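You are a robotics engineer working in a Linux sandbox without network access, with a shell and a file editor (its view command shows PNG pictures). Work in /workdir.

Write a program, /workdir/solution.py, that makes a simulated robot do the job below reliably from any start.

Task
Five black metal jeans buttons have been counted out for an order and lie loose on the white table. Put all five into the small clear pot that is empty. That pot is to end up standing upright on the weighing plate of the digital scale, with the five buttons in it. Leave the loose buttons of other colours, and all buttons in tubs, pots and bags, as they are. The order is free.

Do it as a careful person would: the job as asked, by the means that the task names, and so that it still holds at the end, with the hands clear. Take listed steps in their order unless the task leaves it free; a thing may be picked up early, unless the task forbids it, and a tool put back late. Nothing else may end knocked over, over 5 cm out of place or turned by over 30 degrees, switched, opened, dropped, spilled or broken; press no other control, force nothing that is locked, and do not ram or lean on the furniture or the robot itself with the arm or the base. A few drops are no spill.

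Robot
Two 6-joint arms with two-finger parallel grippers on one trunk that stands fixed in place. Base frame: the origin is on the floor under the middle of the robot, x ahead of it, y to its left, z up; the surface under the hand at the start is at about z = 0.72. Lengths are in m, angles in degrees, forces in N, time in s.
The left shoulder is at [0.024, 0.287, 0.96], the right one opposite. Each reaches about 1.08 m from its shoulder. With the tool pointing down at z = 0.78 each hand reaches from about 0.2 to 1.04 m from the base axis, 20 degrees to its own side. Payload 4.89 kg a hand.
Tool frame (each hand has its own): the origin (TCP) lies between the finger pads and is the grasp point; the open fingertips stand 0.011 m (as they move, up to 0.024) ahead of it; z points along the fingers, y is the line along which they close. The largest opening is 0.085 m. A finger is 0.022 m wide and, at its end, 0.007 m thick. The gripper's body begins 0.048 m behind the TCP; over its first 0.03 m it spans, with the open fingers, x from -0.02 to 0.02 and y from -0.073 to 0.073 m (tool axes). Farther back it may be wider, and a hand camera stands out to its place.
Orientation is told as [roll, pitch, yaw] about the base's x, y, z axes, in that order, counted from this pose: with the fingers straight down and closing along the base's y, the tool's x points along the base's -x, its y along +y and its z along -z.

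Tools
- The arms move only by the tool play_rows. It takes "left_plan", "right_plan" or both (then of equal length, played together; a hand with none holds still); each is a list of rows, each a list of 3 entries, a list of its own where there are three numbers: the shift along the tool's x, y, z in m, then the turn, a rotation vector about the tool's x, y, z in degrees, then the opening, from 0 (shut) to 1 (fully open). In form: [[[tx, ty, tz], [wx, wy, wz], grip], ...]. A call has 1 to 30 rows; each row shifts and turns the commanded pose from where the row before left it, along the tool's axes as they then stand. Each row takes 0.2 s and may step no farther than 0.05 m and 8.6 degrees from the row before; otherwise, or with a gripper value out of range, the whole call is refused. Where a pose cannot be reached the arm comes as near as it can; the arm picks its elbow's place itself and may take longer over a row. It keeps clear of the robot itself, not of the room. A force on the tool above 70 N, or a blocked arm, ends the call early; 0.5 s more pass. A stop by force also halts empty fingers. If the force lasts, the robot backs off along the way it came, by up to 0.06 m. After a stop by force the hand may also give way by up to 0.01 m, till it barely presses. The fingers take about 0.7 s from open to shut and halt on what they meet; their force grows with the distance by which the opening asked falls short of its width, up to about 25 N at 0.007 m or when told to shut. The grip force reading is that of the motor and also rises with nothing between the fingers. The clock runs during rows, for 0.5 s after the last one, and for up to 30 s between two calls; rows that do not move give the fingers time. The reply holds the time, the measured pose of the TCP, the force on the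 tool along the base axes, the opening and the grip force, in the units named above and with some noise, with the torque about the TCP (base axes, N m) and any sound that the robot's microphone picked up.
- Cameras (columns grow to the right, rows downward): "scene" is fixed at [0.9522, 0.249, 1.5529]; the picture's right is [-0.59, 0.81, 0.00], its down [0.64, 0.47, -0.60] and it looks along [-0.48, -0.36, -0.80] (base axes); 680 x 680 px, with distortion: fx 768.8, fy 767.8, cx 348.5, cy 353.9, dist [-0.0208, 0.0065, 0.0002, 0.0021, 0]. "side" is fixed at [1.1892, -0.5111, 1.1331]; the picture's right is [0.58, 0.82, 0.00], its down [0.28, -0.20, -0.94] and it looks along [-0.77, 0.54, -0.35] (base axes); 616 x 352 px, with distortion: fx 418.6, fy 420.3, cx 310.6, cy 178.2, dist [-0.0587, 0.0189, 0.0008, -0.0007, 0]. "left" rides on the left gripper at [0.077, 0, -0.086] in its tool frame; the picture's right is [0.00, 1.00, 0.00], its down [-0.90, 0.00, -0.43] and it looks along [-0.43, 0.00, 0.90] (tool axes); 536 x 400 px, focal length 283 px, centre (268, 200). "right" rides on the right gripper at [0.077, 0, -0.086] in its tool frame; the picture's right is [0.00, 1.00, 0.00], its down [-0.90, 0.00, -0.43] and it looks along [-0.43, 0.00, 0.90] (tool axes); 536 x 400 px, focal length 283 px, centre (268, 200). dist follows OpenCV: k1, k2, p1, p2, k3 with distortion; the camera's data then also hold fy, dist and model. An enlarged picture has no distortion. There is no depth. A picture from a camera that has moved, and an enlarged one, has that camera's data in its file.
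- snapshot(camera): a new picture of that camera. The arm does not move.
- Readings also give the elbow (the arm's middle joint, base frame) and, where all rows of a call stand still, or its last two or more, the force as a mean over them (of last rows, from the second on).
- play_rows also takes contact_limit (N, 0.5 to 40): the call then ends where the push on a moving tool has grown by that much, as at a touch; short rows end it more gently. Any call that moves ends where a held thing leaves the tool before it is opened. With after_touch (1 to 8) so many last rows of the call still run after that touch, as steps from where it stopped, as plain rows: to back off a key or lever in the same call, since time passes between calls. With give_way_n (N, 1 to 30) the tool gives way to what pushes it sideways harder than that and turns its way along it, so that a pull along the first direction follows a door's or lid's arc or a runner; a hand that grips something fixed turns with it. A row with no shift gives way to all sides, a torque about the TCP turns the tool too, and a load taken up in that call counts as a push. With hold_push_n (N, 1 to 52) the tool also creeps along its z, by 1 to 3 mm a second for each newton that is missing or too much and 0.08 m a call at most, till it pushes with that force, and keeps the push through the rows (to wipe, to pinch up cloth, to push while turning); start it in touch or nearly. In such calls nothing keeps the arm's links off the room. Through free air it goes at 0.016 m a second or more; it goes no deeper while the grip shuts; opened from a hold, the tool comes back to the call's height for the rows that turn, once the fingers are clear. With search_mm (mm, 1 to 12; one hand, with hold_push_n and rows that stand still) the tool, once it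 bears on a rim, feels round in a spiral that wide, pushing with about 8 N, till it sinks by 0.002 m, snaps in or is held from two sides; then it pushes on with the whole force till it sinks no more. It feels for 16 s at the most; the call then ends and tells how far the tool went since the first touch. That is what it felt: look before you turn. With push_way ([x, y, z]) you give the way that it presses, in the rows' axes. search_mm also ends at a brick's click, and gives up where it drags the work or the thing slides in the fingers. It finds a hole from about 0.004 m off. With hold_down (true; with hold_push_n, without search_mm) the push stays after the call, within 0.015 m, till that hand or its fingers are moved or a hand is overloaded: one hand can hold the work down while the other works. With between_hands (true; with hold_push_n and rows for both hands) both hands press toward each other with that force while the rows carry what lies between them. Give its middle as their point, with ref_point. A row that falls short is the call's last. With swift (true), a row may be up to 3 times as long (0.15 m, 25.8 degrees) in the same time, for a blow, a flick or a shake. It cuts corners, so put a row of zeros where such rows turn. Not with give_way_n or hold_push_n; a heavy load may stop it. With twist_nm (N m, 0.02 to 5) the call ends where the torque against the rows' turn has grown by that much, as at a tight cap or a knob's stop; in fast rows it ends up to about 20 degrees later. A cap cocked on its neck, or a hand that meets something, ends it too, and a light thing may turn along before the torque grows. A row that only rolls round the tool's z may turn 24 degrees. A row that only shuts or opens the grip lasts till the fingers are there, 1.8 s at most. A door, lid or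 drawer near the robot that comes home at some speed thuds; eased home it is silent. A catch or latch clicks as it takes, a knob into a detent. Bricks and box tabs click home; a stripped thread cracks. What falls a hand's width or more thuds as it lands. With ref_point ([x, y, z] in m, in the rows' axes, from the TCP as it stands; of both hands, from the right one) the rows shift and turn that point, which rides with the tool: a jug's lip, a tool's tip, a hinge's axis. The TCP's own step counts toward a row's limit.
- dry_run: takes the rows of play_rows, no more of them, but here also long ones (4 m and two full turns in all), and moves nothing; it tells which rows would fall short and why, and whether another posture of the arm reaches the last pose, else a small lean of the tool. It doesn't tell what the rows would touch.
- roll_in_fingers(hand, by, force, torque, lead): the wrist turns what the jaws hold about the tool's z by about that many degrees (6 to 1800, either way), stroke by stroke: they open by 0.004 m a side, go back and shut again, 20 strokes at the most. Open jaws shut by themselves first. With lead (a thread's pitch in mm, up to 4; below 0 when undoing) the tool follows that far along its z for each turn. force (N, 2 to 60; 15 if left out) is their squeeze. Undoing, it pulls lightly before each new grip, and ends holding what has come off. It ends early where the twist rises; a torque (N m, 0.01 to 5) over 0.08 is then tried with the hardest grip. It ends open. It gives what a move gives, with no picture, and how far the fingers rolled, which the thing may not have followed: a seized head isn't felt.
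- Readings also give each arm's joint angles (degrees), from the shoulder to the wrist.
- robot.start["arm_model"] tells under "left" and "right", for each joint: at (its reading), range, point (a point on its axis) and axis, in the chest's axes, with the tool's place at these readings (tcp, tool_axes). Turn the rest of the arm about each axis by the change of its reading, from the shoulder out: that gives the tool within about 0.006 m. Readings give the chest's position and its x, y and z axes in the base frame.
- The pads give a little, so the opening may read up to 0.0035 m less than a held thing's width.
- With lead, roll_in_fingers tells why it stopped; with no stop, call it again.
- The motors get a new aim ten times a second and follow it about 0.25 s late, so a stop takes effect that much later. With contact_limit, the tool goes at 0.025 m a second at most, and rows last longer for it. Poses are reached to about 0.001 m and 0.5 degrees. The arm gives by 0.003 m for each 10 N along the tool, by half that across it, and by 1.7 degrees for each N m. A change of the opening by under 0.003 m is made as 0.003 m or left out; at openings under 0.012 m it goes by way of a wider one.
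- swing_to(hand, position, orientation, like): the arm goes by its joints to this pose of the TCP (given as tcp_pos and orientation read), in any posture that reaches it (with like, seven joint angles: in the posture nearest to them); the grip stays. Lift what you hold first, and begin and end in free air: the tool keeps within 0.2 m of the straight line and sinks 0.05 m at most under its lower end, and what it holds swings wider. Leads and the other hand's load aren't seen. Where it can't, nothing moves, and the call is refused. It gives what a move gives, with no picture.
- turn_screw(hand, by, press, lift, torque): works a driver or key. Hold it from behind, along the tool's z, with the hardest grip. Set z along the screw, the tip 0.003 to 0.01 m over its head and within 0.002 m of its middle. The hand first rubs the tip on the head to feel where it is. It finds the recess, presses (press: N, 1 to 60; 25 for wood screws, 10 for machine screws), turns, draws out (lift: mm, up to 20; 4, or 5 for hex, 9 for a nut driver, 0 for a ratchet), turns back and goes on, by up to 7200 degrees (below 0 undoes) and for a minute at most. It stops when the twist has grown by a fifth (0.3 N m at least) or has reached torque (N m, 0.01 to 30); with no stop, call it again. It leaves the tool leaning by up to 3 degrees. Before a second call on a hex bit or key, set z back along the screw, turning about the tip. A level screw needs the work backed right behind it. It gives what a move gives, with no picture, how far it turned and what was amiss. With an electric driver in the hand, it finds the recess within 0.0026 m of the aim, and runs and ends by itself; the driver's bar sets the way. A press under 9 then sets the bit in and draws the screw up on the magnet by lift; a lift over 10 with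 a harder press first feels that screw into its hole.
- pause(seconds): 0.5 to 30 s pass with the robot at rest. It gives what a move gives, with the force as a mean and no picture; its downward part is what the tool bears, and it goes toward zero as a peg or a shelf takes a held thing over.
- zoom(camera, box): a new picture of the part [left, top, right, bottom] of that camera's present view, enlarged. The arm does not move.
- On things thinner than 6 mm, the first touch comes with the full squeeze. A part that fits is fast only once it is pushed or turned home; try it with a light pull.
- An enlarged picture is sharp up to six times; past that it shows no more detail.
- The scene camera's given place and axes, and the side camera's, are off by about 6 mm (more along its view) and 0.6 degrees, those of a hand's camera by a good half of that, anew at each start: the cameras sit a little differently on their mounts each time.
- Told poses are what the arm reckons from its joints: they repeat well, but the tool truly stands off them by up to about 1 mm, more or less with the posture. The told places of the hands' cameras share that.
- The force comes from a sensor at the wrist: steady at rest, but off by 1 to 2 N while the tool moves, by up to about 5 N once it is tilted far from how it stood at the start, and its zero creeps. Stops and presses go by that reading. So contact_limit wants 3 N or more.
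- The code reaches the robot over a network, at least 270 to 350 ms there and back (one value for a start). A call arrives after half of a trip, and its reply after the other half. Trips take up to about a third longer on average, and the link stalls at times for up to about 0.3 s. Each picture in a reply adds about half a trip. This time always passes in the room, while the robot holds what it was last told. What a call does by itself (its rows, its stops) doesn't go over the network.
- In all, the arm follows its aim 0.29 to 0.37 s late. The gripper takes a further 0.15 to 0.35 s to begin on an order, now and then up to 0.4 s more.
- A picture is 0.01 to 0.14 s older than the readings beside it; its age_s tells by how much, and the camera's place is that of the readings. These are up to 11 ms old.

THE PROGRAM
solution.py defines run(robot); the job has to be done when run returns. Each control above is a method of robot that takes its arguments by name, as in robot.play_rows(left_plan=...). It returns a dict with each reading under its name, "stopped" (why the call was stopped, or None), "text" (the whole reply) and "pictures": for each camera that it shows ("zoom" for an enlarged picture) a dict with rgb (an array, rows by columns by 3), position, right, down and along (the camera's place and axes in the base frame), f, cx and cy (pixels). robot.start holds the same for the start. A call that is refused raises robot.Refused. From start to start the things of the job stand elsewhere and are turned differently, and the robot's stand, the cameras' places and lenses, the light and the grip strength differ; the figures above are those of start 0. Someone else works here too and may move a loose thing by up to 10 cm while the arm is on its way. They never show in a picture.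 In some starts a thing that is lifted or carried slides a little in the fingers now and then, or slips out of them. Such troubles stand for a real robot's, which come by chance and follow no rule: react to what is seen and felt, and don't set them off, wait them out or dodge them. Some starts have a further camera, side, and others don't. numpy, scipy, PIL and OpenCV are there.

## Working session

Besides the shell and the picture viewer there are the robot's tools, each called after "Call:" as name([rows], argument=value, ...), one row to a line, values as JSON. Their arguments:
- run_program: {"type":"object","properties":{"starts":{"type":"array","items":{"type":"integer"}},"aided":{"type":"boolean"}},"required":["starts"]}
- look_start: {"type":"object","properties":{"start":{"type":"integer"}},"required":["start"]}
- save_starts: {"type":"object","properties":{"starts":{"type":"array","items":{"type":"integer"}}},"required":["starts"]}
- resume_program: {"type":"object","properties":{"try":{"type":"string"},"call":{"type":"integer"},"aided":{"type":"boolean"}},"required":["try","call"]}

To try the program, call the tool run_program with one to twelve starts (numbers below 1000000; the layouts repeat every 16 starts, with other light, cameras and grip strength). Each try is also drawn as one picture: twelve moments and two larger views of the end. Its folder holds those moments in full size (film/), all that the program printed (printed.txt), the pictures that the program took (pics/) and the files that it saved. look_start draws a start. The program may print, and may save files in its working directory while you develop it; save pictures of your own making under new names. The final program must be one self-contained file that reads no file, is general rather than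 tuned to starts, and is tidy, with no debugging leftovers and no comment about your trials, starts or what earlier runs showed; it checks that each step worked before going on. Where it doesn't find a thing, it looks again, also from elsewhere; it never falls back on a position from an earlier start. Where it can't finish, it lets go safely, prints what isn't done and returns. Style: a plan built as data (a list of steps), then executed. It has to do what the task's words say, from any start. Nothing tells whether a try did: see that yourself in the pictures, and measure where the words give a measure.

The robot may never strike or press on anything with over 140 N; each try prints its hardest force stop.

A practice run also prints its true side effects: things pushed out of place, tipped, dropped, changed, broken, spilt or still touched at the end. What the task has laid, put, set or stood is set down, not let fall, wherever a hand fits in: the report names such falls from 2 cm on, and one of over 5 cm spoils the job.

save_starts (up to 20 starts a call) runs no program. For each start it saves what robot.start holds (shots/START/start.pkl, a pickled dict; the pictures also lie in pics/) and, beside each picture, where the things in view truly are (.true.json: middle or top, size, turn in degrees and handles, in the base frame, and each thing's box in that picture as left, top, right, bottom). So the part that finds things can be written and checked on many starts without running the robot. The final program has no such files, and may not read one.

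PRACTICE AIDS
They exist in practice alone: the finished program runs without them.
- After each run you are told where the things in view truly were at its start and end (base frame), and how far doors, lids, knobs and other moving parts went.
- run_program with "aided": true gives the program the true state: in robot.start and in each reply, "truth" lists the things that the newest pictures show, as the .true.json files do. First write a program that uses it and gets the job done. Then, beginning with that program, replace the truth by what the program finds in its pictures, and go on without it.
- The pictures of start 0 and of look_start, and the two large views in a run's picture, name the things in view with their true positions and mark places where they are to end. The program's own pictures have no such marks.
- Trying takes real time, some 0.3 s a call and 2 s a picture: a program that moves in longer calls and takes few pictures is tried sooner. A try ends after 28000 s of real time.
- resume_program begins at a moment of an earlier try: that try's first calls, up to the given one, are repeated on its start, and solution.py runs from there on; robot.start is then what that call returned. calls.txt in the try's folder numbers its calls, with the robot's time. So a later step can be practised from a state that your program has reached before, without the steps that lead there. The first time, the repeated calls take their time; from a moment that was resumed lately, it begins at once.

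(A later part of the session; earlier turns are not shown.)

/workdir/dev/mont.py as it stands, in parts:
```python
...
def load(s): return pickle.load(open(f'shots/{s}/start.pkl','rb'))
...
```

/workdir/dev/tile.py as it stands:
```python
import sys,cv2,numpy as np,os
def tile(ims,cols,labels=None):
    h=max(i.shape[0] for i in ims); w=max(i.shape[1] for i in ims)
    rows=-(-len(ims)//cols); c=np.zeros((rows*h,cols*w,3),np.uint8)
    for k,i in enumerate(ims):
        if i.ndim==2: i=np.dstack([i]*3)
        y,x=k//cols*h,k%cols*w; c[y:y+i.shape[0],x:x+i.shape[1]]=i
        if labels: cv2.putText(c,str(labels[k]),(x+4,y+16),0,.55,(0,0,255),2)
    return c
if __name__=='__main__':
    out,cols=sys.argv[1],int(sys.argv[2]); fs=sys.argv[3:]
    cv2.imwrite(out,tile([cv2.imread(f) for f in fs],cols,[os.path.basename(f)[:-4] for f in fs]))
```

View /workdir/view/a.png

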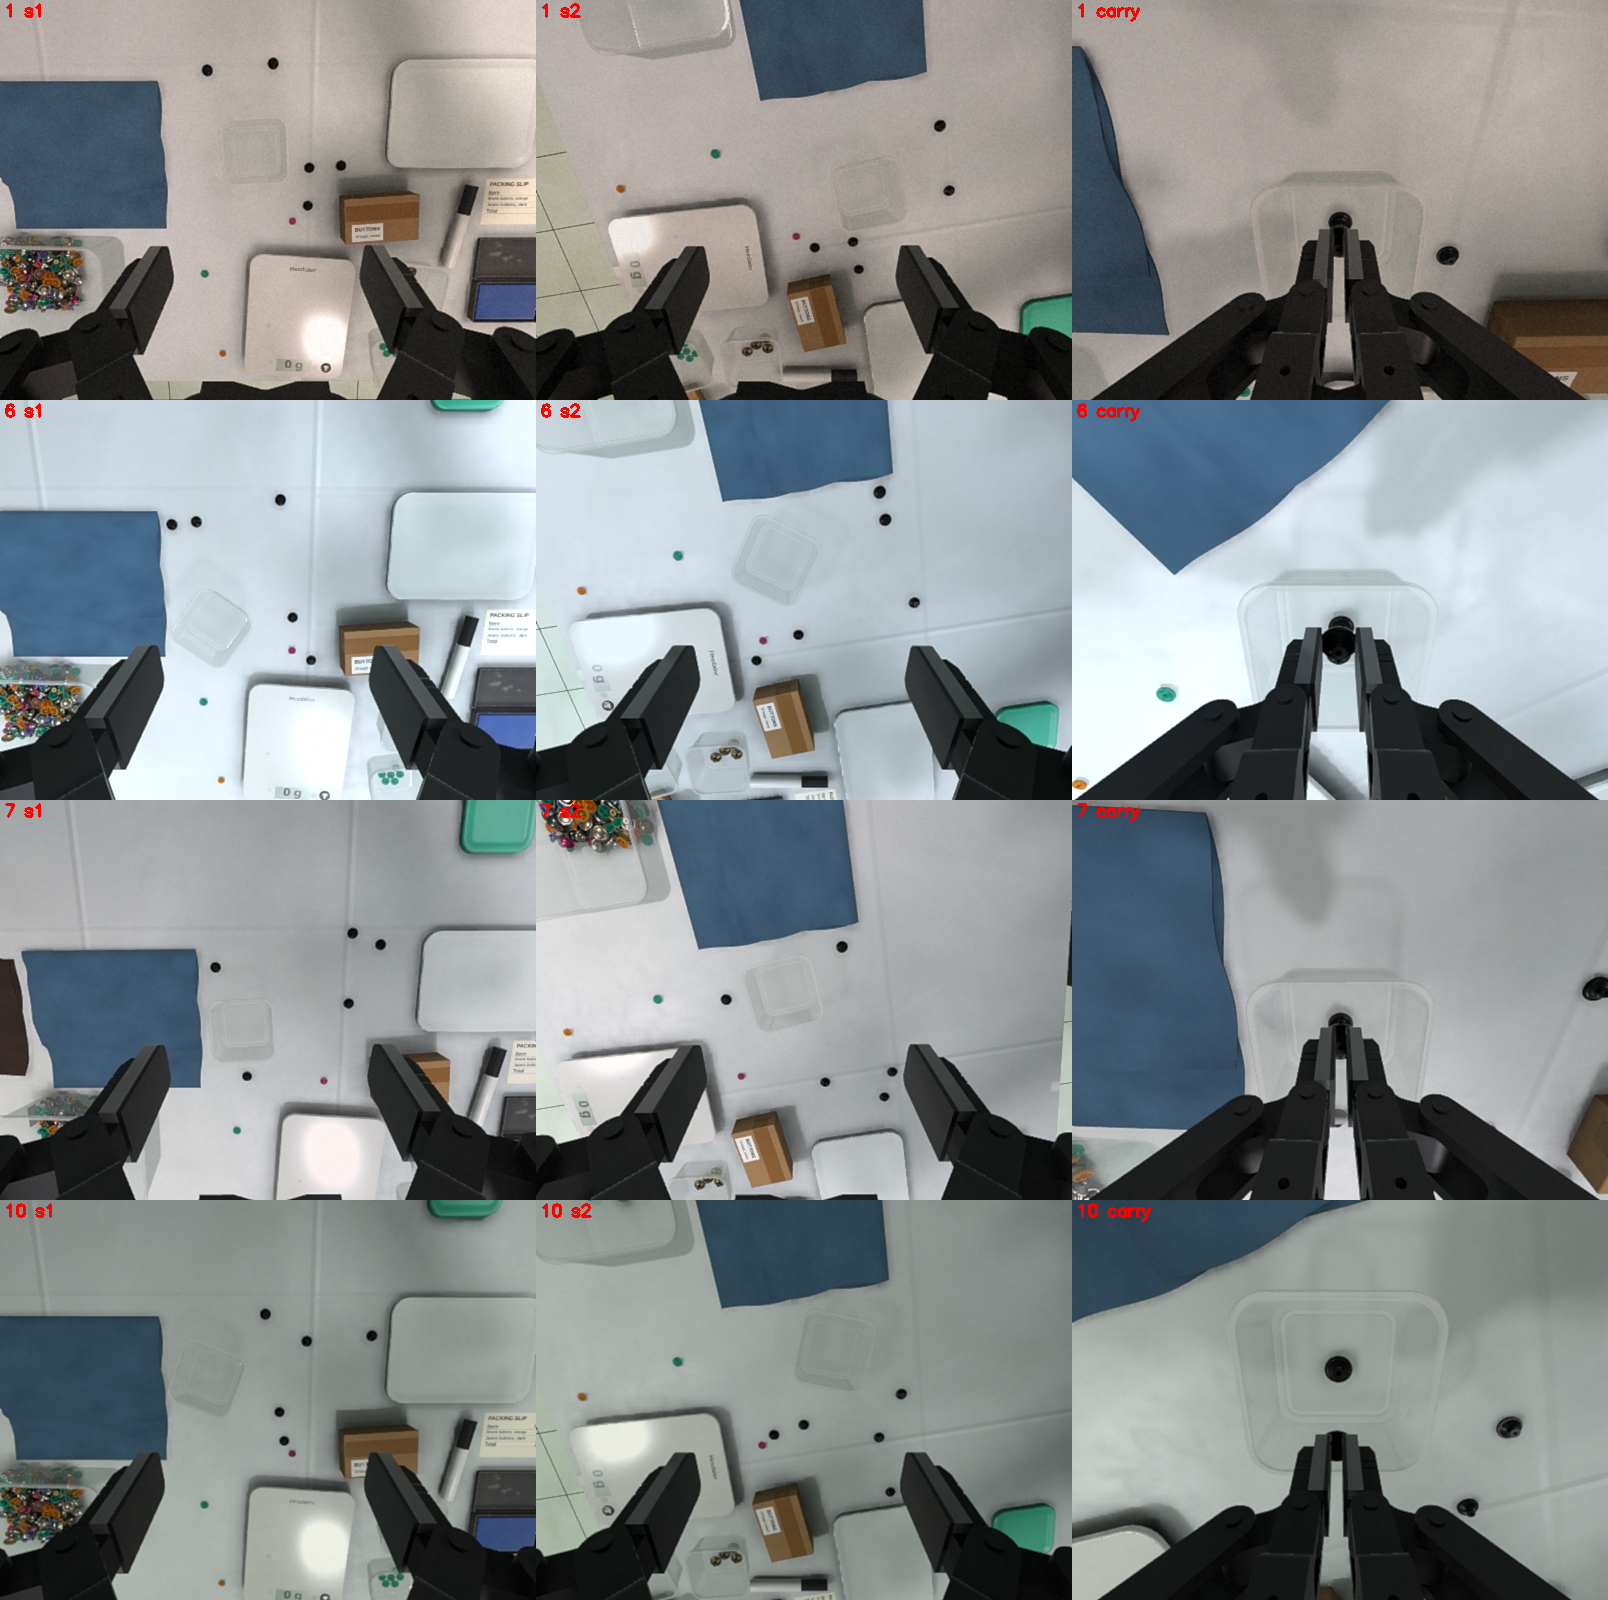

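Call:
save_starts(starts=[16,17,18,19,20,21,22,23,24,25,26,27,28,29,30,31,32,33,34,35])

```text
shots/16: start.pkl, pics/000_scene.true.json, pics/000_right.true.json, pics/000_left.true.json, pics/000_side.true.json
shots/17: start.pkl, pics/000_scene.true.json, pics/000_right.true.json, pics/000_left.true.json, pics/000_side.true.json
shots/18: start.pkl, pics/000_scene.true.json, pics/000_right.true.json, pics/000_left.true.json, pics/000_side.true.json
shots/19: start.pkl, pics/000_scene.true.json, pics/000_right.true.json, pics/000_left.true.json, pics/000_side.true.json
shots/20: start.pkl, pics/000_scene.true.json, pics/000_right.true.json, pics/000_left.true.json, pics/000_side.true.json
shots/21: start.pkl, pics/000_scene.true.json, pics/000_right.true.json, pics/000_left.true.json, pics/000_side.true.json
shots/22: start.pkl, pics/000_scene.true.json, pics/000_right.true.json, pics/000_left.true.json, pics/000_side.true.json
shots/23: start.pkl, pics/000_scene.true.json, pics/000_right.true.json, pics/000_left.true.json, pics/000_side.true.json
shots/24: start.pkl, pics/000_scene.true.json, pics/000_right.true.json, pics/000_left.true.json, pics/000_side.true.json
shots/25: start.pkl, pics/000_scene.true.json, pics/000_right.true.json, pics/000_left.true.json, pics/000_side.true.json
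shots/26: start.pkl, pics/000_scene.true.json, pics/000_right.true.json, pics/000_left.true.json, pics/000_side.true.json
shots/27: start.pkl, pics/000_scene.true.json, pics/000_right.true.json, pics/000_left.true.json, pics/000_side.true.json
shots/28: start.pkl, pics/000_scene.true.json, pics/000_right.true.json, pics/000_left.true.json, pics/000_side.true.json
shots/29: start.pkl, pics/000_scene.true.json, pics/000_right.true.json, pics/000_left.true.json, pics/000_side.true.json
shots/30: start.pkl, pics/000_scene.true.json, pics/000_right.true.json, pics/000_left.true.json, pics/000_side.true.json
shots/31: start.pkl, pics/000_scene.true.json, pics/000_right.true.json, pics/000_left.true.json, pics/000_side.true.json
shots/32: start.pkl, pics/000_scene.true.json, pics/000_right.true.json, pics/000_left.true.json, pics/000_side.true.json
shots/33: start.pkl, pics/000_scene.true.json, pics/000_right.true.json, pics/000_left.true.json, pics/000_side.true.json
shots/34: start.pkl, pics/000_scene.true.json, pics/000_right.true.json, pics/000_left.true.json, pics/000_side.true.json
shots/35: start.pkl, pics/000_scene.true.json, pics/000_right.true.json, pics/000_left.true.json, pics/000_side.true.json
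```

Call:
save_starts(starts=[36,37,38,39,40,41,42,43,44,45,46,47,48,49,50,51,52,53,54,55])

```text
shots/36: start.pkl, pics/000_scene.true.json, pics/000_right.true.json, pics/000_left.true.json, pics/000_side.true.json
shots/37: start.pkl, pics/000_scene.true.json, pics/000_right.true.json, pics/000_left.true.json, pics/000_side.true.json
shots/38: start.pkl, pics/000_scene.true.json, pics/000_right.true.json, pics/000_left.true.json, pics/000_side.true.json
shots/39: start.pkl, pics/000_scene.true.json, pics/000_right.true.json, pics/000_left.true.json, pics/000_side.true.json
shots/40: start.pkl, pics/000_scene.true.json, pics/000_right.true.json, pics/000_left.true.json, pics/000_side.true.json
shots/41: start.pkl, pics/000_scene.true.json, pics/000_right.true.json, pics/000_left.true.json, pics/000_side.true.json
shots/42: start.pkl, pics/000_scene.true.json, pics/000_right.true.json, pics/000_left.true.json, pics/000_side.true.json
shots/43: start.pkl, pics/000_scene.true.json, pics/000_right.true.json, pics/000_left.true.json, pics/000_side.true.json
shots/44: start.pkl, pics/000_scene.true.json, pics/000_right.true.json, pics/000_left.true.json, pics/000_side.true.json
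shots/45: start.pkl, pics/000_scene.true.json, pics/000_right.true.json, pics/000_left.true.json, pics/000_side.true.json
shots/46: start.pkl, pics/000_scene.true.json, pics/000_right.true.json, pics/000_left.true.json, pics/000_side.true.json
shots/47: start.pkl, pics/000_scene.true.json, pics/000_right.true.json, pics/000_left.true.json, pics/000_side.true.json
shots/48: start.pkl, pics/000_scene.true.json, pics/000_right.true.json, pics/000_left.true.json, pics/000_side.true.json
shots/49: start.pkl, pics/000_scene.true.json, pics/000_right.true.json, pics/000_left.true.json, pics/000_side.true.json
shots/50: start.pkl, pics/000_scene.true.json, pics/000_right.true.json, pics/000_left.true.json, pics/000_side.true.json
shots/51: start.pkl, pics/000_scene.true.json, pics/000_right.true.json, pics/000_left.true.json, pics/000_side.true.json
shots/52: start.pkl, pics/000_scene.true.json, pics/000_right.true.json, pics/000_left.true.json, pics/000_side.true.json
shots/53: start.pkl, pics/000_scene.true.json, pics/000_right.true.json, pics/000_left.true.json, pics/000_side.true.json
shots/54: start.pkl, pics/000_scene.true.json, pics/000_right.true.json, pics/000_left.true.json, pics/000_side.true.json
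shots/55: start.pkl, pics/000_scene.true.json, pics/000_right.true.json, pics/000_left.true.json, pics/000_side.true.json
```

```bash
cd /workdir; cat > dev/v.py <<'E'
import pickle,cv2,sys,json,numpy as np
sys.path.insert(0,'dev')
from tile import tile
rec=[]
for s in range(56):
    st=pickle.load(open(f'shots/{s}/start.pkl','rb'))
    T=json.load(open(f'shots/{s}/pics/000_scene.true.json'))['things']
    if s%16 in(0,1,7): print(s,list(st['pictures']),[(t.get('centre',t.get('top')),t['yaw']) for t in T if t['name'] in('weighing pot','digital scale pan')],st['right_tcp_pos'],st['pictures']['right']['f'],st['pictures']['right']['along'])
    for c in('left','right'):
        im=st['pictures'][c]['rgb']; g=im[:240].mean(2).astype(np.float32)
        n=np.median(np.abs(g-cv2.GaussianBlur(g,(0,0),1.5)))*1.48
        rec.append((s,c,np.percentile(g,70),(im[:240].min(2)>250).mean(),n,im))
a=sorted(rec,key=lambda r:r[2]); b=sorted(rec,key=lambda r:-r[4]/r[2])
sel=a[:3]+a[-6:]+b[:3]
cv2.imwrite('view/a.png',tile([r[5][...,::-1] for r in sel],3,[f'{r[0]} {r[1]} {r[2]:.0f} {r[3]:.2f} n{r[4]:.1f}' for r in sel]))
E
python3 dev/v.py
```

```text
0 ['scene', 'right', 'left', 'side'] [([0.574, -0.128, 0.742], -176.0), ([0.797, 0.001, 0.738], 86.0)] [0.4867, -0.2769, 1.0667] 283.4 [ 0.4305 -0.0011 -0.9026]
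1 ['scene', 'right', 'left', 'side'] [([0.54, -0.067, 0.742], 3.0), ([0.797, 0.001, 0.738], 86.0)] [0.5885, -0.2595, 1.0713] 283.4 [ 4.307e-01 -1.000e-04 -9.025e-01]
7 ['scene', 'right', 'left', 'side'] [([0.653, -0.088, 0.742], -87.0), ([0.897, 0.051, 0.738], 86.0)] [0.5465, -0.2673, 1.0087] 283.4 [ 4.305e-01 -1.000e-04 -9.026e-01]
16 ['scene', 'right', 'left', 'side'] [([0.574, -0.128, 0.742], -176.0), ([0.797, 0.002, 0.738], 86.0)] [0.6159, -0.3139, 0.9985] 283.4 [ 0.4305  0.0016 -0.9026]
17 ['scene', 'right', 'left', 'side'] [([0.54, -0.067, 0.742], 3.0), ([0.797, 0.002, 0.738], 86.0)] [0.6365, -0.3633, 1.0636] 283.4 [ 0.4299 -0.0011 -0.9028]
23 ['scene', 'right', 'left', 'side'] [([0.653, -0.088, 0.742], -87.0), ([0.897, 0.052, 0.738], 86.0)] [0.6954, -0.3258, 1.0553] 283.4 [ 0.4313  0.002  -0.9022]
32 ['scene', 'right', 'left', 'side'] [([0.574, -0.128, 0.742], -176.0), ([0.797, 0.001, 0.738], 86.0)] [0.52, -0.2091, 1.017] 283.4 [ 4.309e-01 -3.000e-04 -9.024e-01]
33 ['scene', 'right', 'left', 'side'] [([0.54, -0.067, 0.742], 3.0), ([0.797, 0.002, 0.738], 86.0)] [0.6305, -0.3424, 1.0194] 283.4 [ 0.4297 -0.     -0.903 ]
39 ['scene', 'right', 'left', 'side'] [([0.653, -0.088, 0.742], -87.0), ([0.897, 0.051, 0.738], 86.0)] [0.6534, -0.2409, 1.0008] 283.4 [ 0.4294 -0.0025 -0.9031]
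48 ['scene', 'right', 'left', 'side'] [([0.574, -0.128, 0.742], -176.0), ([0.797, 0.002, 0.738], 86.0)] [0.6471, -0.3793, 1.0799] 283.4 [ 0.432  -0.0012 -0.9019]
49 ['scene', 'right', 'left', 'side'] [([0.54, -0.067, 0.742], 3.0), ([0.797, 0.001, 0.738], 86.0)] [0.574, -0.2173, 1.0241] 283.4 [ 0.4306  0.0023 -0.9025]
55 ['scene', 'right', 'left', 'side'] [([0.653, -0.088, 0.742], -87.0), ([0.897, 0.052, 0.738], 86.0)] [0.6887, -0.367, 1.044] 283.4 [ 0.4293 -0.0023 -0.9032]
```

View /workdir/view/a.png

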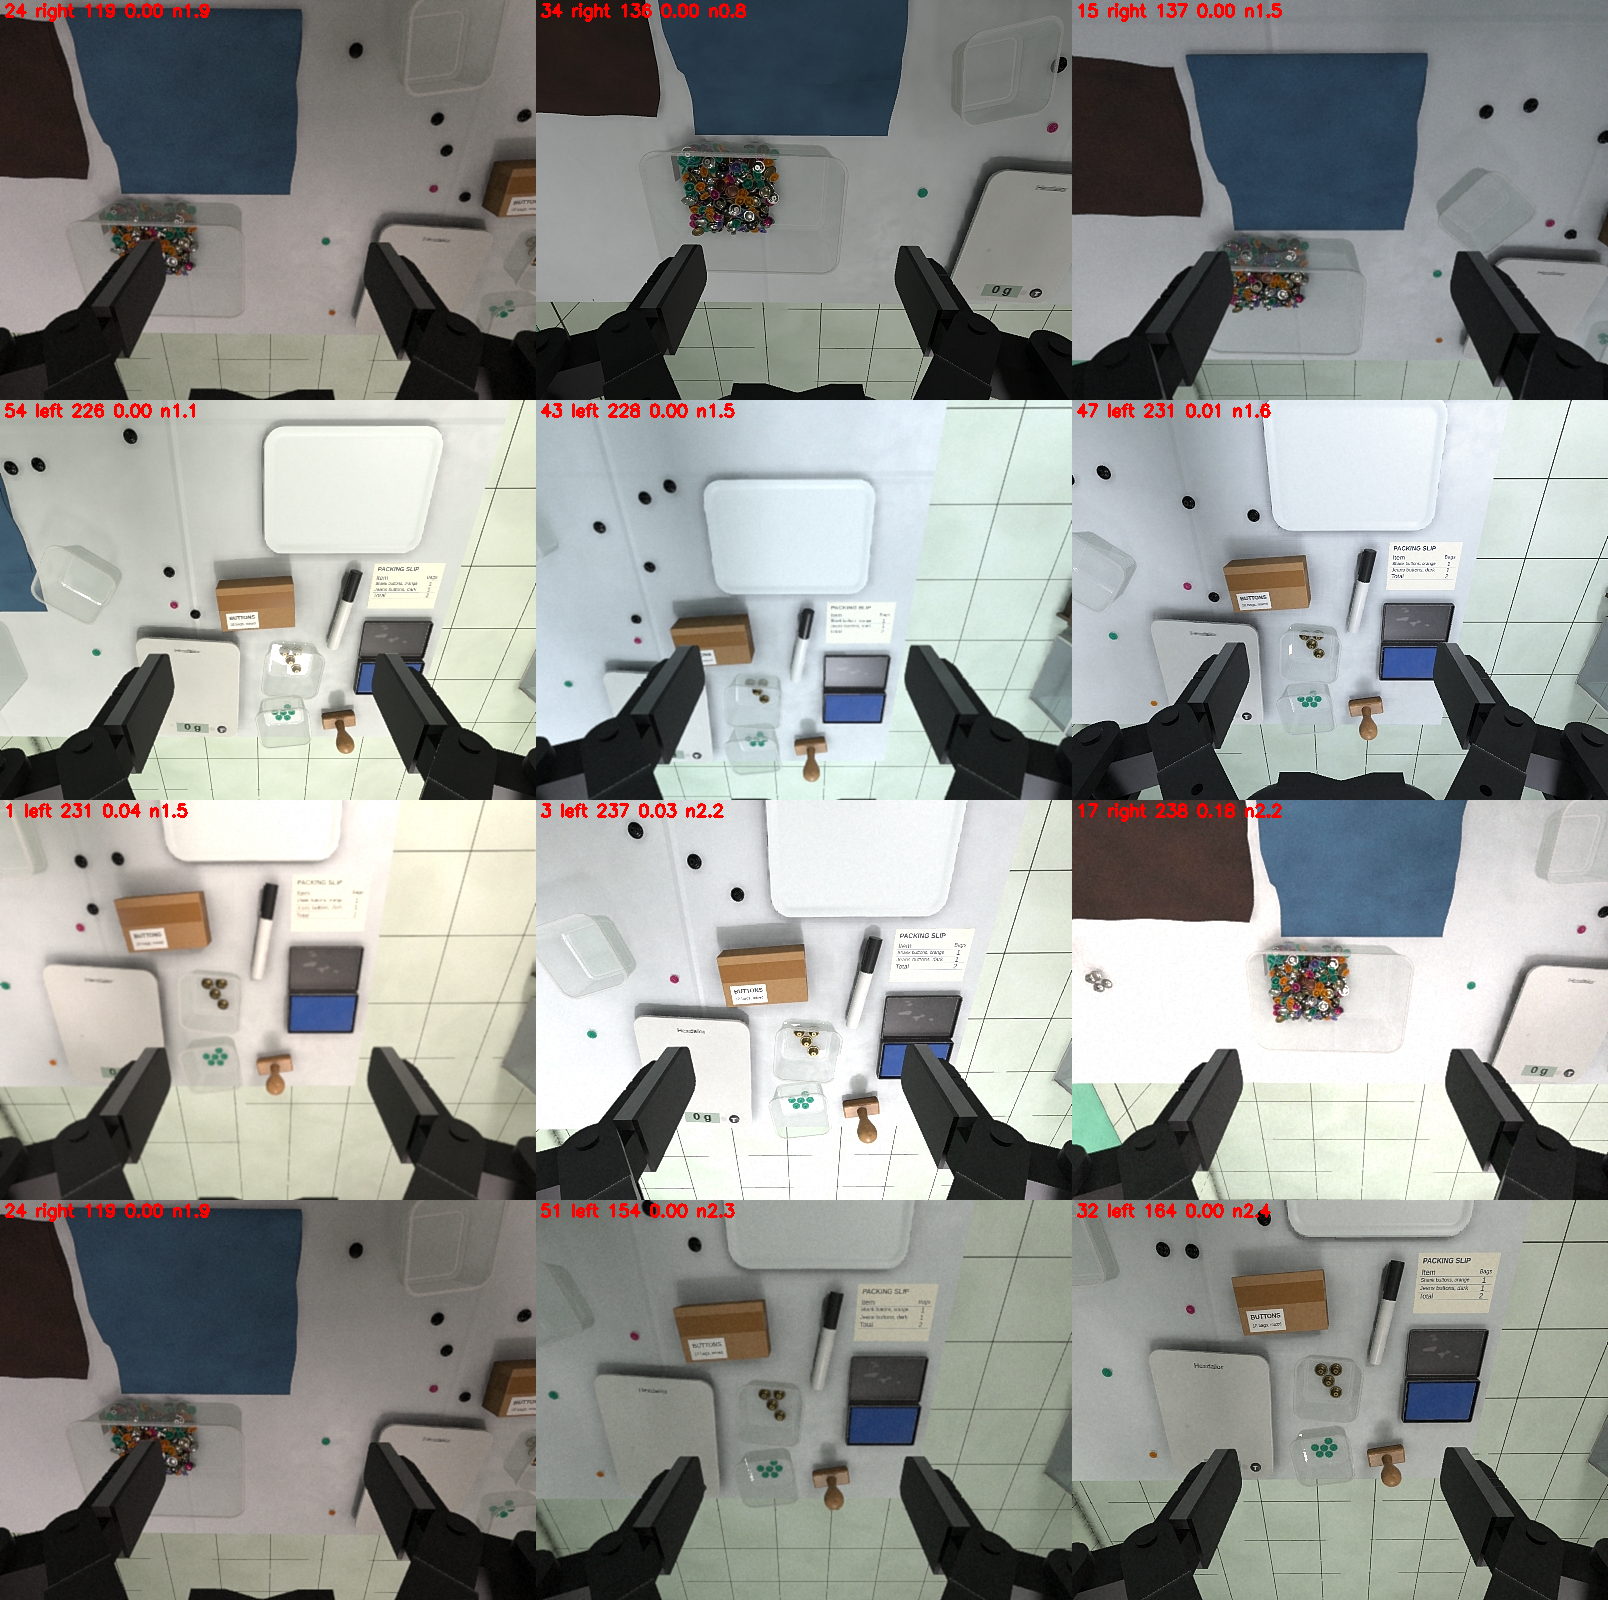

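```bash
cd /workdir; cat > dev/vis.py <<'E'
import cv2
import numpy as np
from scipy import fft, ndimage
from scipy.optimize import least_squares
from scipy.spatial.transform import Rotation

TABLE = 0.72

class Mount:
    def __init__(self):
        self.error = np.zeros(6)

class Patch:
    """A square of the table, cut into cells; axis 0 runs along x and axis 1 along y."""
    def __init__(self, centre, half, cell):
        self.cell = cell
        self.size = 2 * int(round(half / cell))
        self.corner = np.asarray(centre[:2], float) - self.size / 2 * cell
        self.xy = self.place(np.stack(np.indices((self.size, self.size)), -1))
    def place(self, index):
        return self.corner + np.asarray(index) * self.cell
    def index(self, xy):
        return (np.asarray(xy) - self.corner) / self.cell

def at(xy, z):
    xy = np.asarray(xy, float)
    return np.concatenate([xy, np.full(xy.shape[:-1] + (1,), z)], -1)

def disc(radius):
    size = 2 * int(round(radius)) + 1
    return cv2.getStructuringElement(cv2.MORPH_ELLIPSE, (size, size))

class View:
    def __init__(self, picture, mount):
        self.rgb = np.asarray(picture["rgb"], np.float32)
        self.position = np.asarray(picture["position"], float)
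        self.axes = np.array([picture[k] for k in ("right", "down", "along")], float)
        self.f = picture["f"]
        self.middle = np.array([picture["cx"], picture["cy"]]) - 0.5
        self.mount = mount
        self.free = self._not_fingers()
        self._edges = None

    def _not_fingers(self):
        value = cv2.GaussianBlur(self.rgb.max(2), (0, 0), 1)
        dark = (value < 0.55 * np.percentile(value, 75)).astype(np.uint8)
        dark[: int(0.53 * len(dark))] = 0
        dark = cv2.morphologyEx(dark, cv2.MORPH_OPEN, disc(2))
        labels = cv2.connectedComponents(dark)[1]
        fingers = np.isin(labels, labels[-1]) & (dark > 0)
        return 1 - cv2.dilate(fingers.astype(np.uint8), disc(4))

    def pose(self, error=None):
        error = self.mount.error if error is None else error
        return (self.position + error[:3] @ self.axes,
                Rotation.from_rotvec(error[3:]).as_matrix().T @ self.axes)

    def pixels(self, points, error=None):
        position, axes = self.pose(error)
        local = (np.asarray(points) - position) @ axes.T
        return self.middle + self.f * local[..., :2] / np.maximum(local[..., 2:], 1e-3)

    def on_plane(self, pixels, z, error=None):
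        position, axes = self.pose(error)
        rays = at((np.asarray(pixels) - self.middle) / self.f, 1.0) @ axes
        return position[:2] + rays[..., :2] * (z - position[2]) / rays[..., 2:]

    def flatten(self, patch, z):
        where = self.pixels(at(patch.xy, z)).astype(np.float32)
        rgb = cv2.remap(self.rgb, where, None, cv2.INTER_LINEAR, borderMode=cv2.BORDER_REPLICATE)
        return rgb, cv2.remap(self.free, where, None, cv2.INTER_NEAREST) > 0

def black_discs(view, patch, z, dbg=None):
    rgb, seen = view.flatten(patch, z)
    mm = 0.001 / patch.cell
    white = np.percentile(rgb[seen], 80, axis=0) if seen.any() else np.ones(3)
    rgb = rgb / np.float32(white)
    value = rgb.max(2)
    ground = cv2.morphologyEx(cv2.GaussianBlur(value,(0,0),mm), cv2.MORPH_CLOSE, np.ones((int(31 * mm),) * 2, np.uint8))
    dark = value < 0.55 * ground
    holes = ndimage.binary_fill_holes(dark) & ~dark
    lab, n = ndimage.label(holes)
    dark |= holes & (np.bincount(lab.ravel())[lab] < 30 * mm * mm)
    depth = cv2.distanceTransform((dark).astype(np.uint8), cv2.DIST_L2, cv2.DIST_MASK_PRECISE) / mm
    count, labels, boxes, centres = cv2.connectedComponentsWithStats((depth > 5).astype(np.uint8))
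    found = []
    for k in range(1, count):
        core = np.argwhere(labels == k)
        d = depth[tuple(core.T)]
        w = (d - 5) ** 2
        centre = (core * w[:, None]).sum(0) / w.sum()
        reach = np.linalg.norm(core - centre, axis=1).max() / mm
        xy = patch.place(centre)
        away = np.linalg.norm(patch.xy - xy, axis=2)
        if not seen[away < 0.0095].all():
            continue
        colour = np.median(rgb[away < 0.006], axis=0)
        found.append(dict(xy=xy, r=d.max(), reach=reach, colour=colour))
    return found
E
cat > dev/t1.py <<'E'
import pickle,sys,time,json
sys.path.insert(0,'dev')
from vis import *
np.set_printoptions(precision=3,suppress=True)
P=Patch((.62,-.05),.42,.001)
tr=[];fl=[]
for s in range(56):
    st=pickle.load(open(f'shots/{s}/start.pkl','rb'))
    T=json.load(open(f'shots/{s}/pics/000_scene.true.json'))['things']
    B=np.array([t['centre'][:2] for t in T if t['name']=='17 mm jeans button' and t['centre'][1]>-.3])
    pan=[t for t in T if 'pan' in t['name']][0]['top'][:2]
    for c in ('left','right'):
        v=View(st['pictures'][c],Mount()); t=time.time()
        for d in black_discs(v,P,.723):
            e=np.linalg.norm(B-d['xy'],axis=1).min()
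            (tr if e<.022 else fl).append((s,c,d,d['xy']-pan,e))
print(time.time()-t,len(tr),len(fl))
A=np.array([[d['r'],d['reach'],d['colour'].max(),np.ptp(d['colour']),e] for _,_,d,_,e in tr]); print(np.percentile(A,[0,1,10,50,90,99,100],axis=0))
for s,c,d,rel,e in fl:
    if d['reach']<6.5 and np.ptp(d['colour'])<.1: print(s,c,rel,round(d['r'],1),round(d['reach'],1),d['colour'])
E
python3 dev/t1.py | head -120
```

```text
1.2229528427124023 345 921
[[7.    2.103 0.038 0.001 0.   ]
 [7.031 2.361 0.053 0.001 0.   ]
 [7.616 2.778 0.069 0.002 0.002]
 [7.81  3.162 0.091 0.006 0.004]
 [8.062 3.537 0.121 0.011 0.008]
 [8.246 3.975 0.151 0.018 0.011]
 [8.485 4.581 0.186 0.027 0.011]]
0 left [-0.093  0.001] 6.0 4.0 [0.397 0.39  0.402]
0 right [-0.012 -0.381] 6.0 2.1 [0.334 0.279 0.255]
0 right [ 0.005 -0.399] 5.4 1.3 [0.44  0.424 0.437]
1 right [-0.092  0.038] 5.1 0.0 [0.362 0.359 0.36 ]
1 right [-0.092  0.041] 5.1 0.0 [0.358 0.359 0.356]
1 right [-0.088 -0.43 ] 7.0 5.6 [0.137 0.165 0.159]
1 right [-0.064 -0.084] 6.0 4.5 [0.445 0.44  0.451]
1 right [-0.055 -0.085] 5.1 0.5 [0.43  0.429 0.442]
1 right [-0.044 -0.429] 6.1 4.0 [0.301 0.264 0.215]
1 right [-0.038 -0.378] 5.8 6.5 [0.347 0.307 0.27 ]
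1 right [-0.017 -0.38 ] 6.7 6.2 [0.333 0.27  0.258]
1 right [-0.016 -0.427] 5.1 0.0 [0.312 0.279 0.24 ]
1 right [-0.005 -0.397] 5.7 0.0 [0.388 0.375 0.394]
1 right [-0.003 -0.398] 5.1 0.0 [0.388 0.368 0.397]
2 right [-0.047 -0.428] 6.4 3.9 [0.273 0.242 0.211]
2 right [-0.018 -0.429] 5.4 0.5 [0.259 0.252 0.23 ]
3 right [-0.042 -0.457] 5.1 0.0 [0.243 0.22  0.211]
3 right [-0.041 -0.439] 5.4 0.0 [0.316 0.297 0.251]
3 right [-0.013 -0.383] 5.1 0.0 [0.312 0.307 0.274]
4 right [-0.092 -0.062] 5.1 0.5 [0.402 0.407 0.409]
4 right [-0.093 -0.058] 5.1 0.0 [0.396 0.403 0.406]
4 right [-0.09  -0.067] 5.7 2.6 [0.407 0.41  0.412]
4 right [-0.087 -0.427] 6.4 4.1 [0.142 0.158 0.158]
4 right [-0.089  0.012] 5.8 2.0 [0.384 0.388 0.391]
4 right [-0.013 -0.427] 6.1 3.4 [0.271 0.246 0.199]
4 right [-0.007 -0.383] 5.1 0.7 [0.307 0.281 0.268]
4 right [-0.005 -0.435] 5.4 1.7 [0.307 0.288 0.327]
5 right [ 0.003 -0.399] 5.8 3.4 [0.348 0.342 0.342]
6 right [-0.095 -0.425] 7.8 5.1 [0.138 0.167 0.159]
6 right [-0.02  -0.428] 6.7 4.3 [0.259 0.25  0.218]
6 right [-0.012 -0.433] 5.8 2.2 [0.297 0.281 0.313]
6 right [-0.008 -0.397] 5.7 0.0 [0.335 0.33  0.326]
7 right [-0.037 -0.45 ] 5.7 1.9 [0.297 0.229 0.229]
7 right [-0.032 -0.459] 6.3 6.3 [0.237 0.237 0.225]
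7 right [-0.032 -0.422] 5.4 0.9 [0.252 0.2   0.165]
7 right [-0.032 -0.373] 6.0 1.4 [0.316 0.26  0.227]
7 right [-0.014 -0.382] 6.0 2.4 [0.271 0.232 0.203]
7 right [-0.009 -0.429] 6.3 2.9 [0.304 0.288 0.267]
7 right [ 0.016 -0.471] 6.0 1.5 [0.414 0.416 0.344]
8 right [-0.112 -0.373] 5.1 0.0 [0.362 0.376 0.356]
8 right [-0.029 -0.377] 5.4 1.5 [0.302 0.248 0.218]
8 right [-0.008 -0.385] 6.4 2.5 [0.286 0.236 0.218]
8 right [ 0.004 -0.398] 5.4 0.9 [0.39  0.37  0.364]
8 right [ 0.007 -0.402] 6.3 3.2 [0.365 0.352 0.362]
9 right [-0.071 -0.46 ] 7.2 4.3 [0.291 0.264 0.199]
10 left [ 0.12  -0.031] 6.0 2.7 [0.407 0.447 0.415]
10 left [ 0.121 -0.011] 6.0 1.1 [0.394 0.433 0.399]
10 right [-0.088  0.023] 5.4 1.0 [0.438 0.441 0.446]
10 right [-0.087  0.029] 5.4 1.0 [0.427 0.431 0.439]
10 right [-0.087  0.036] 5.4 1.0 [0.421 0.424 0.435]
10 right [-0.066 -0.081] 5.1 0.0 [0.388 0.394 0.392]
10 right [-0.043 -0.083] 5.8 2.0 [0.377 0.384 0.385]
10 right [-0.034 -0.472] 6.0 1.6 [0.318 0.257 0.228]
10 right [-0.01  -0.432] 5.4 1.5 [0.277 0.254 0.23 ]
10 right [-0.003 -0.439] 5.1 0.0 [0.355 0.328 0.406]
12 left [-0.042  0.36 ] 5.1 0.5 [0.213 0.207 0.207]
12 right [-0.123  0.228] 5.1 0.5 [0.374 0.383 0.39 ]
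12 right [-0.087 -0.078] 6.4 4.2 [0.437 0.44  0.445]
12 right [-0.036 -0.376] 5.4 2.0 [0.245 0.212 0.177]
12 right [-0.017 -0.386] 5.8 1.8 [0.248 0.217 0.183]
12 right [-0.003 -0.396] 5.1 0.0 [0.372 0.322 0.286]
13 left [-0.102 -0.026] 5.1 0.5 [0.429 0.432 0.441]
13 left [-0.102 -0.023] 5.4 1.0 [0.431 0.431 0.44 ]
13 left [-0.1    0.005] 5.4 1.5 [0.428 0.422 0.435]
13 left [-0.1    0.014] 5.8 2.7 [0.424 0.418 0.426]
13 left [-0.055  0.294] 5.1 0.0 [0.182 0.172 0.174]
13 right [-0.03  -0.374] 5.1 0.5 [0.338 0.287 0.253]
13 right [-0.008 -0.383] 5.1 0.0 [0.288 0.261 0.243]
14 left [0.123 0.003] 5.8 0.0 [0.411 0.449 0.402]
14 right [-0.094 -0.056] 5.1 0.0 [0.436 0.44  0.445]
14 right [-0.095 -0.052] 5.1 0.0 [0.434 0.435 0.442]
14 right [-0.095 -0.045] 5.1 0.5 [0.418 0.42  0.422]
14 right [-0.094 -0.04 ] 6.0 3.5 [0.413 0.412 0.416]
14 right [-0.094 -0.031] 5.4 1.0 [0.416 0.417 0.419]
14 right [-0.089 -0.066] 5.7 2.5 [0.42  0.424 0.431]
14 right [-0.091 -0.063] 5.1 0.0 [0.427 0.429 0.438]
14 right [-0.063 -0.076] 5.4 1.5 [0.39  0.394 0.405]
14 right [-0.058 -0.076] 5.4 1.5 [0.385 0.388 0.397]
14 right [-0.048 -0.077] 5.4 1.0 [0.393 0.399 0.404]
14 right [-0.037 -0.078] 5.4 1.5 [0.391 0.393 0.394]
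14 right [-0.034 -0.421] 5.4 1.3 [0.272 0.241 0.19 ]
14 right [-0.032 -0.078] 5.4 1.0 [0.383 0.387 0.387]
14 right [-0.027 -0.079] 5.1 0.5 [0.377 0.375 0.387]
14 right [-0.011 -0.428] 7.0 5.1 [0.276 0.254 0.227]
15 right [-0.054 -0.391] 7.3 3.6 [0.275 0.281 0.246]
15 right [-0.048 -0.361] 5.4 1.3 [0.394 0.385 0.351]
15 right [-0.034 -0.375] 6.1 1.4 [0.251 0.193 0.186]
15 right [-0.013 -0.384] 6.4 2.6 [0.247 0.218 0.194]
15 right [-0.001 -0.395] 5.1 0.0 [0.33  0.298 0.276]
16 right [-0.094 -0.046] 6.0 3.0 [0.36  0.36  0.362]
16 right [-0.092 -0.06 ] 5.1 0.0 [0.369 0.372 0.377]
16 right [-0.09  -0.064] 5.1 0.0 [0.378 0.383 0.39 ]
16 right [-0.084 -0.395] 5.1 0.0 [0.232 0.291 0.252]
16 right [-0.038 -0.433] 5.4 2.0 [0.317 0.281 0.235]
16 right [-0.036 -0.377] 5.1 0.0 [0.351 0.26  0.276]
16 right [-0.02  -0.434] 5.1 0.0 [0.284 0.272 0.262]
16 right [-0.009 -0.431] 5.8 1.9 [0.246 0.234 0.189]
16 right [ 0.002 -0.4  ] 5.8 1.9 [0.34  0.336 0.349]
16 right [0.126 0.019] 6.0 1.3 [0.484 0.51  0.47 ]
17 left [-0.09   0.017] 6.0 5.1 [0.415 0.411 0.414]
17 left [-0.089  0.024] 5.1 0.5 [0.408 0.398 0.406]
17 left [-0.089  0.029] 5.4 0.9 [0.401 0.393 0.396]
17 left [-0.088  0.042] 5.1 0.5 [0.359 0.349 0.353]
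17 right [-0.104 -0.386] 5.7 0.0 [0.273 0.209 0.177]
17 right [-0.096  0.036] 5.1 0.0 [0.394 0.387 0.394]
17 right [-0.023 -0.373] 5.8 1.3 [0.299 0.22  0.232]
17 right [-0.021 -0.425] 5.8 2.0 [0.256 0.23  0.209]
17 right [-0.013 -0.431] 5.4 0.0 [0.319 0.285 0.342]
17 right [0.114 0.02 ] 5.8 1.9 [0.418 0.444 0.416]
18 right [-0.064 -0.429] 8.5 5.1 [0.236 0.158 0.144]
18 right [-0.037 -0.457] 5.4 1.4 [0.259 0.273 0.278]
18 right [-0.013 -0.427] 6.4 6.3 [0.224 0.238 0.225]Traceback (most recent call last):
  File "/workdir/dev/t1.py", line 20, in <module>
    if d['reach']<6.5 and np.ptp(d['colour'])<.1: print(s,c,rel,round(d['r'],1),round(d['reach'],1),d['colour'])
                                                  ~~~~~^^^^^^^^^^^^^^^^^^^^^^^^^^^^^^^^^^^^^^^^^^^^^^^^^^^^^^^^^
BrokenPipeError: [Errno 32] Broken pipe
```

```bash
cd /workdir; cat > dev/t2.py <<'E'
import pickle,sys,time,json
sys.path.insert(0,'dev')
from vis import *
from tile import tile
np.set_printoptions(precision=4,suppress=True)
def truecal(log,B):
    M=Mount(); P=Patch((.62,-.05),.3,.001); obs=[]
    for n,r in log:
        if n not in('s1','s2','s3','over','scale','pot90','pot82','b85','b78','hover'): continue
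        v=View(r['pictures']['right'],M)
        for d in black_discs(v,P,.7225):
            e=np.linalg.norm(B-d['xy'],axis=1)
            if e.min()<.015 and d['r']>6.5: obs.append((v,v.pixels(at(d['xy'],.7225)),B[e.argmin()]))
    f=lambda e: np.concatenate([v.on_plane(p,.7225,e)-b for v,p,b in obs])
    r=least_squares(f,np.zeros(6),x_scale=.003); M.error=r.x; print(len(obs),r.x[:3]*1000,np.degrees(r.x[3:]),r.fun.std()*1000)
    return M
ims=[]
for s,d in((0,'003'),(6,'004'),(7,'004'),(10,'004'),(1,'004')):
    log=pickle.load(open(f'runs/{d}_start{s}/log.pkl','rb'))
    T=json.load(open(f'shots/{s}/pics/000_scene.true.json'))['things']
    B=np.array([t['centre'][:2] for t in T if t['name']=='17 mm jeans button' and t['centre'][1]>-.3])
    M=truecal(log,B); np.save(f'dev/cal{s}.npy',M.error)
    pot=[t for t in T if 'weighing' in t['name']][0]; pan=[t for t in T if 'pan' in t['name']][0]
    def show(r,c,yaw,z,half,cell,enh=True):
        v=View(r['pictures']['right'],M); P=Patch((0,0),half,cell); a=np.radians(yaw)
        P.xy=P.xy@np.array([[np.cos(a),np.sin(a)],[-np.sin(a),np.cos(a)]])+c[:2]
        im,seen=v.flatten(P,z)
        if enh: im=(im-np.median(im[seen],0))*5+128
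        im=np.clip(im,0,255).astype(np.uint8)[...,::-1].copy()
        for t in np.arange(-.12,.121,.01):
            i=int(round((t+half)/cell))
            if 0<=i<P.size: L=10 if round(t*100)%5==0 else 4; im[i,:L]=im[:L,i]=(0,0,255)
        ims.append(im)
    if s==0:
        r=dict(log)['pot90']
        for z in(.765,.722): show(r,pot['centre'],4,z,.0625,.00025)
        show(dict(log)['scale'],np.array([.815,0]),-4,.738,.125,.0005,False)
    if s==10:
        r=[r for a,r in log if a=='carry'][2]
        for z in(.765,.722): show(r,pot['centre'],69,z,.0625,.00025)
    if s==7: show(dict(log)['end'],np.array([.915,.05]),-4,.738,.125,.0005,False)
cv2.imwrite('view/a.png',tile(ims,3))
E
python3 dev/t2.py
```

```text
19 [-1.8385  1.9236  3.1405] [ 0.3194 -0.0328 -0.1244] 0.12608627505068606
19 [-0.1671  1.9594  4.2554] [-0.2903  0.138  -0.1311] 0.1931363741927593
21 [-0.1689  3.3459 -0.7867] [ 0.1818 -0.0213  0.3123] 0.28187157455710204
22 [ 1.2176  0.7758 -0.3025] [0.4414 0.1852 0.0522] 0.2961125682671712
23 [ 1.0847  0.6548 -7.9737] [-0.0205 -0.0429  0.2519] 0.3086058389321782
```

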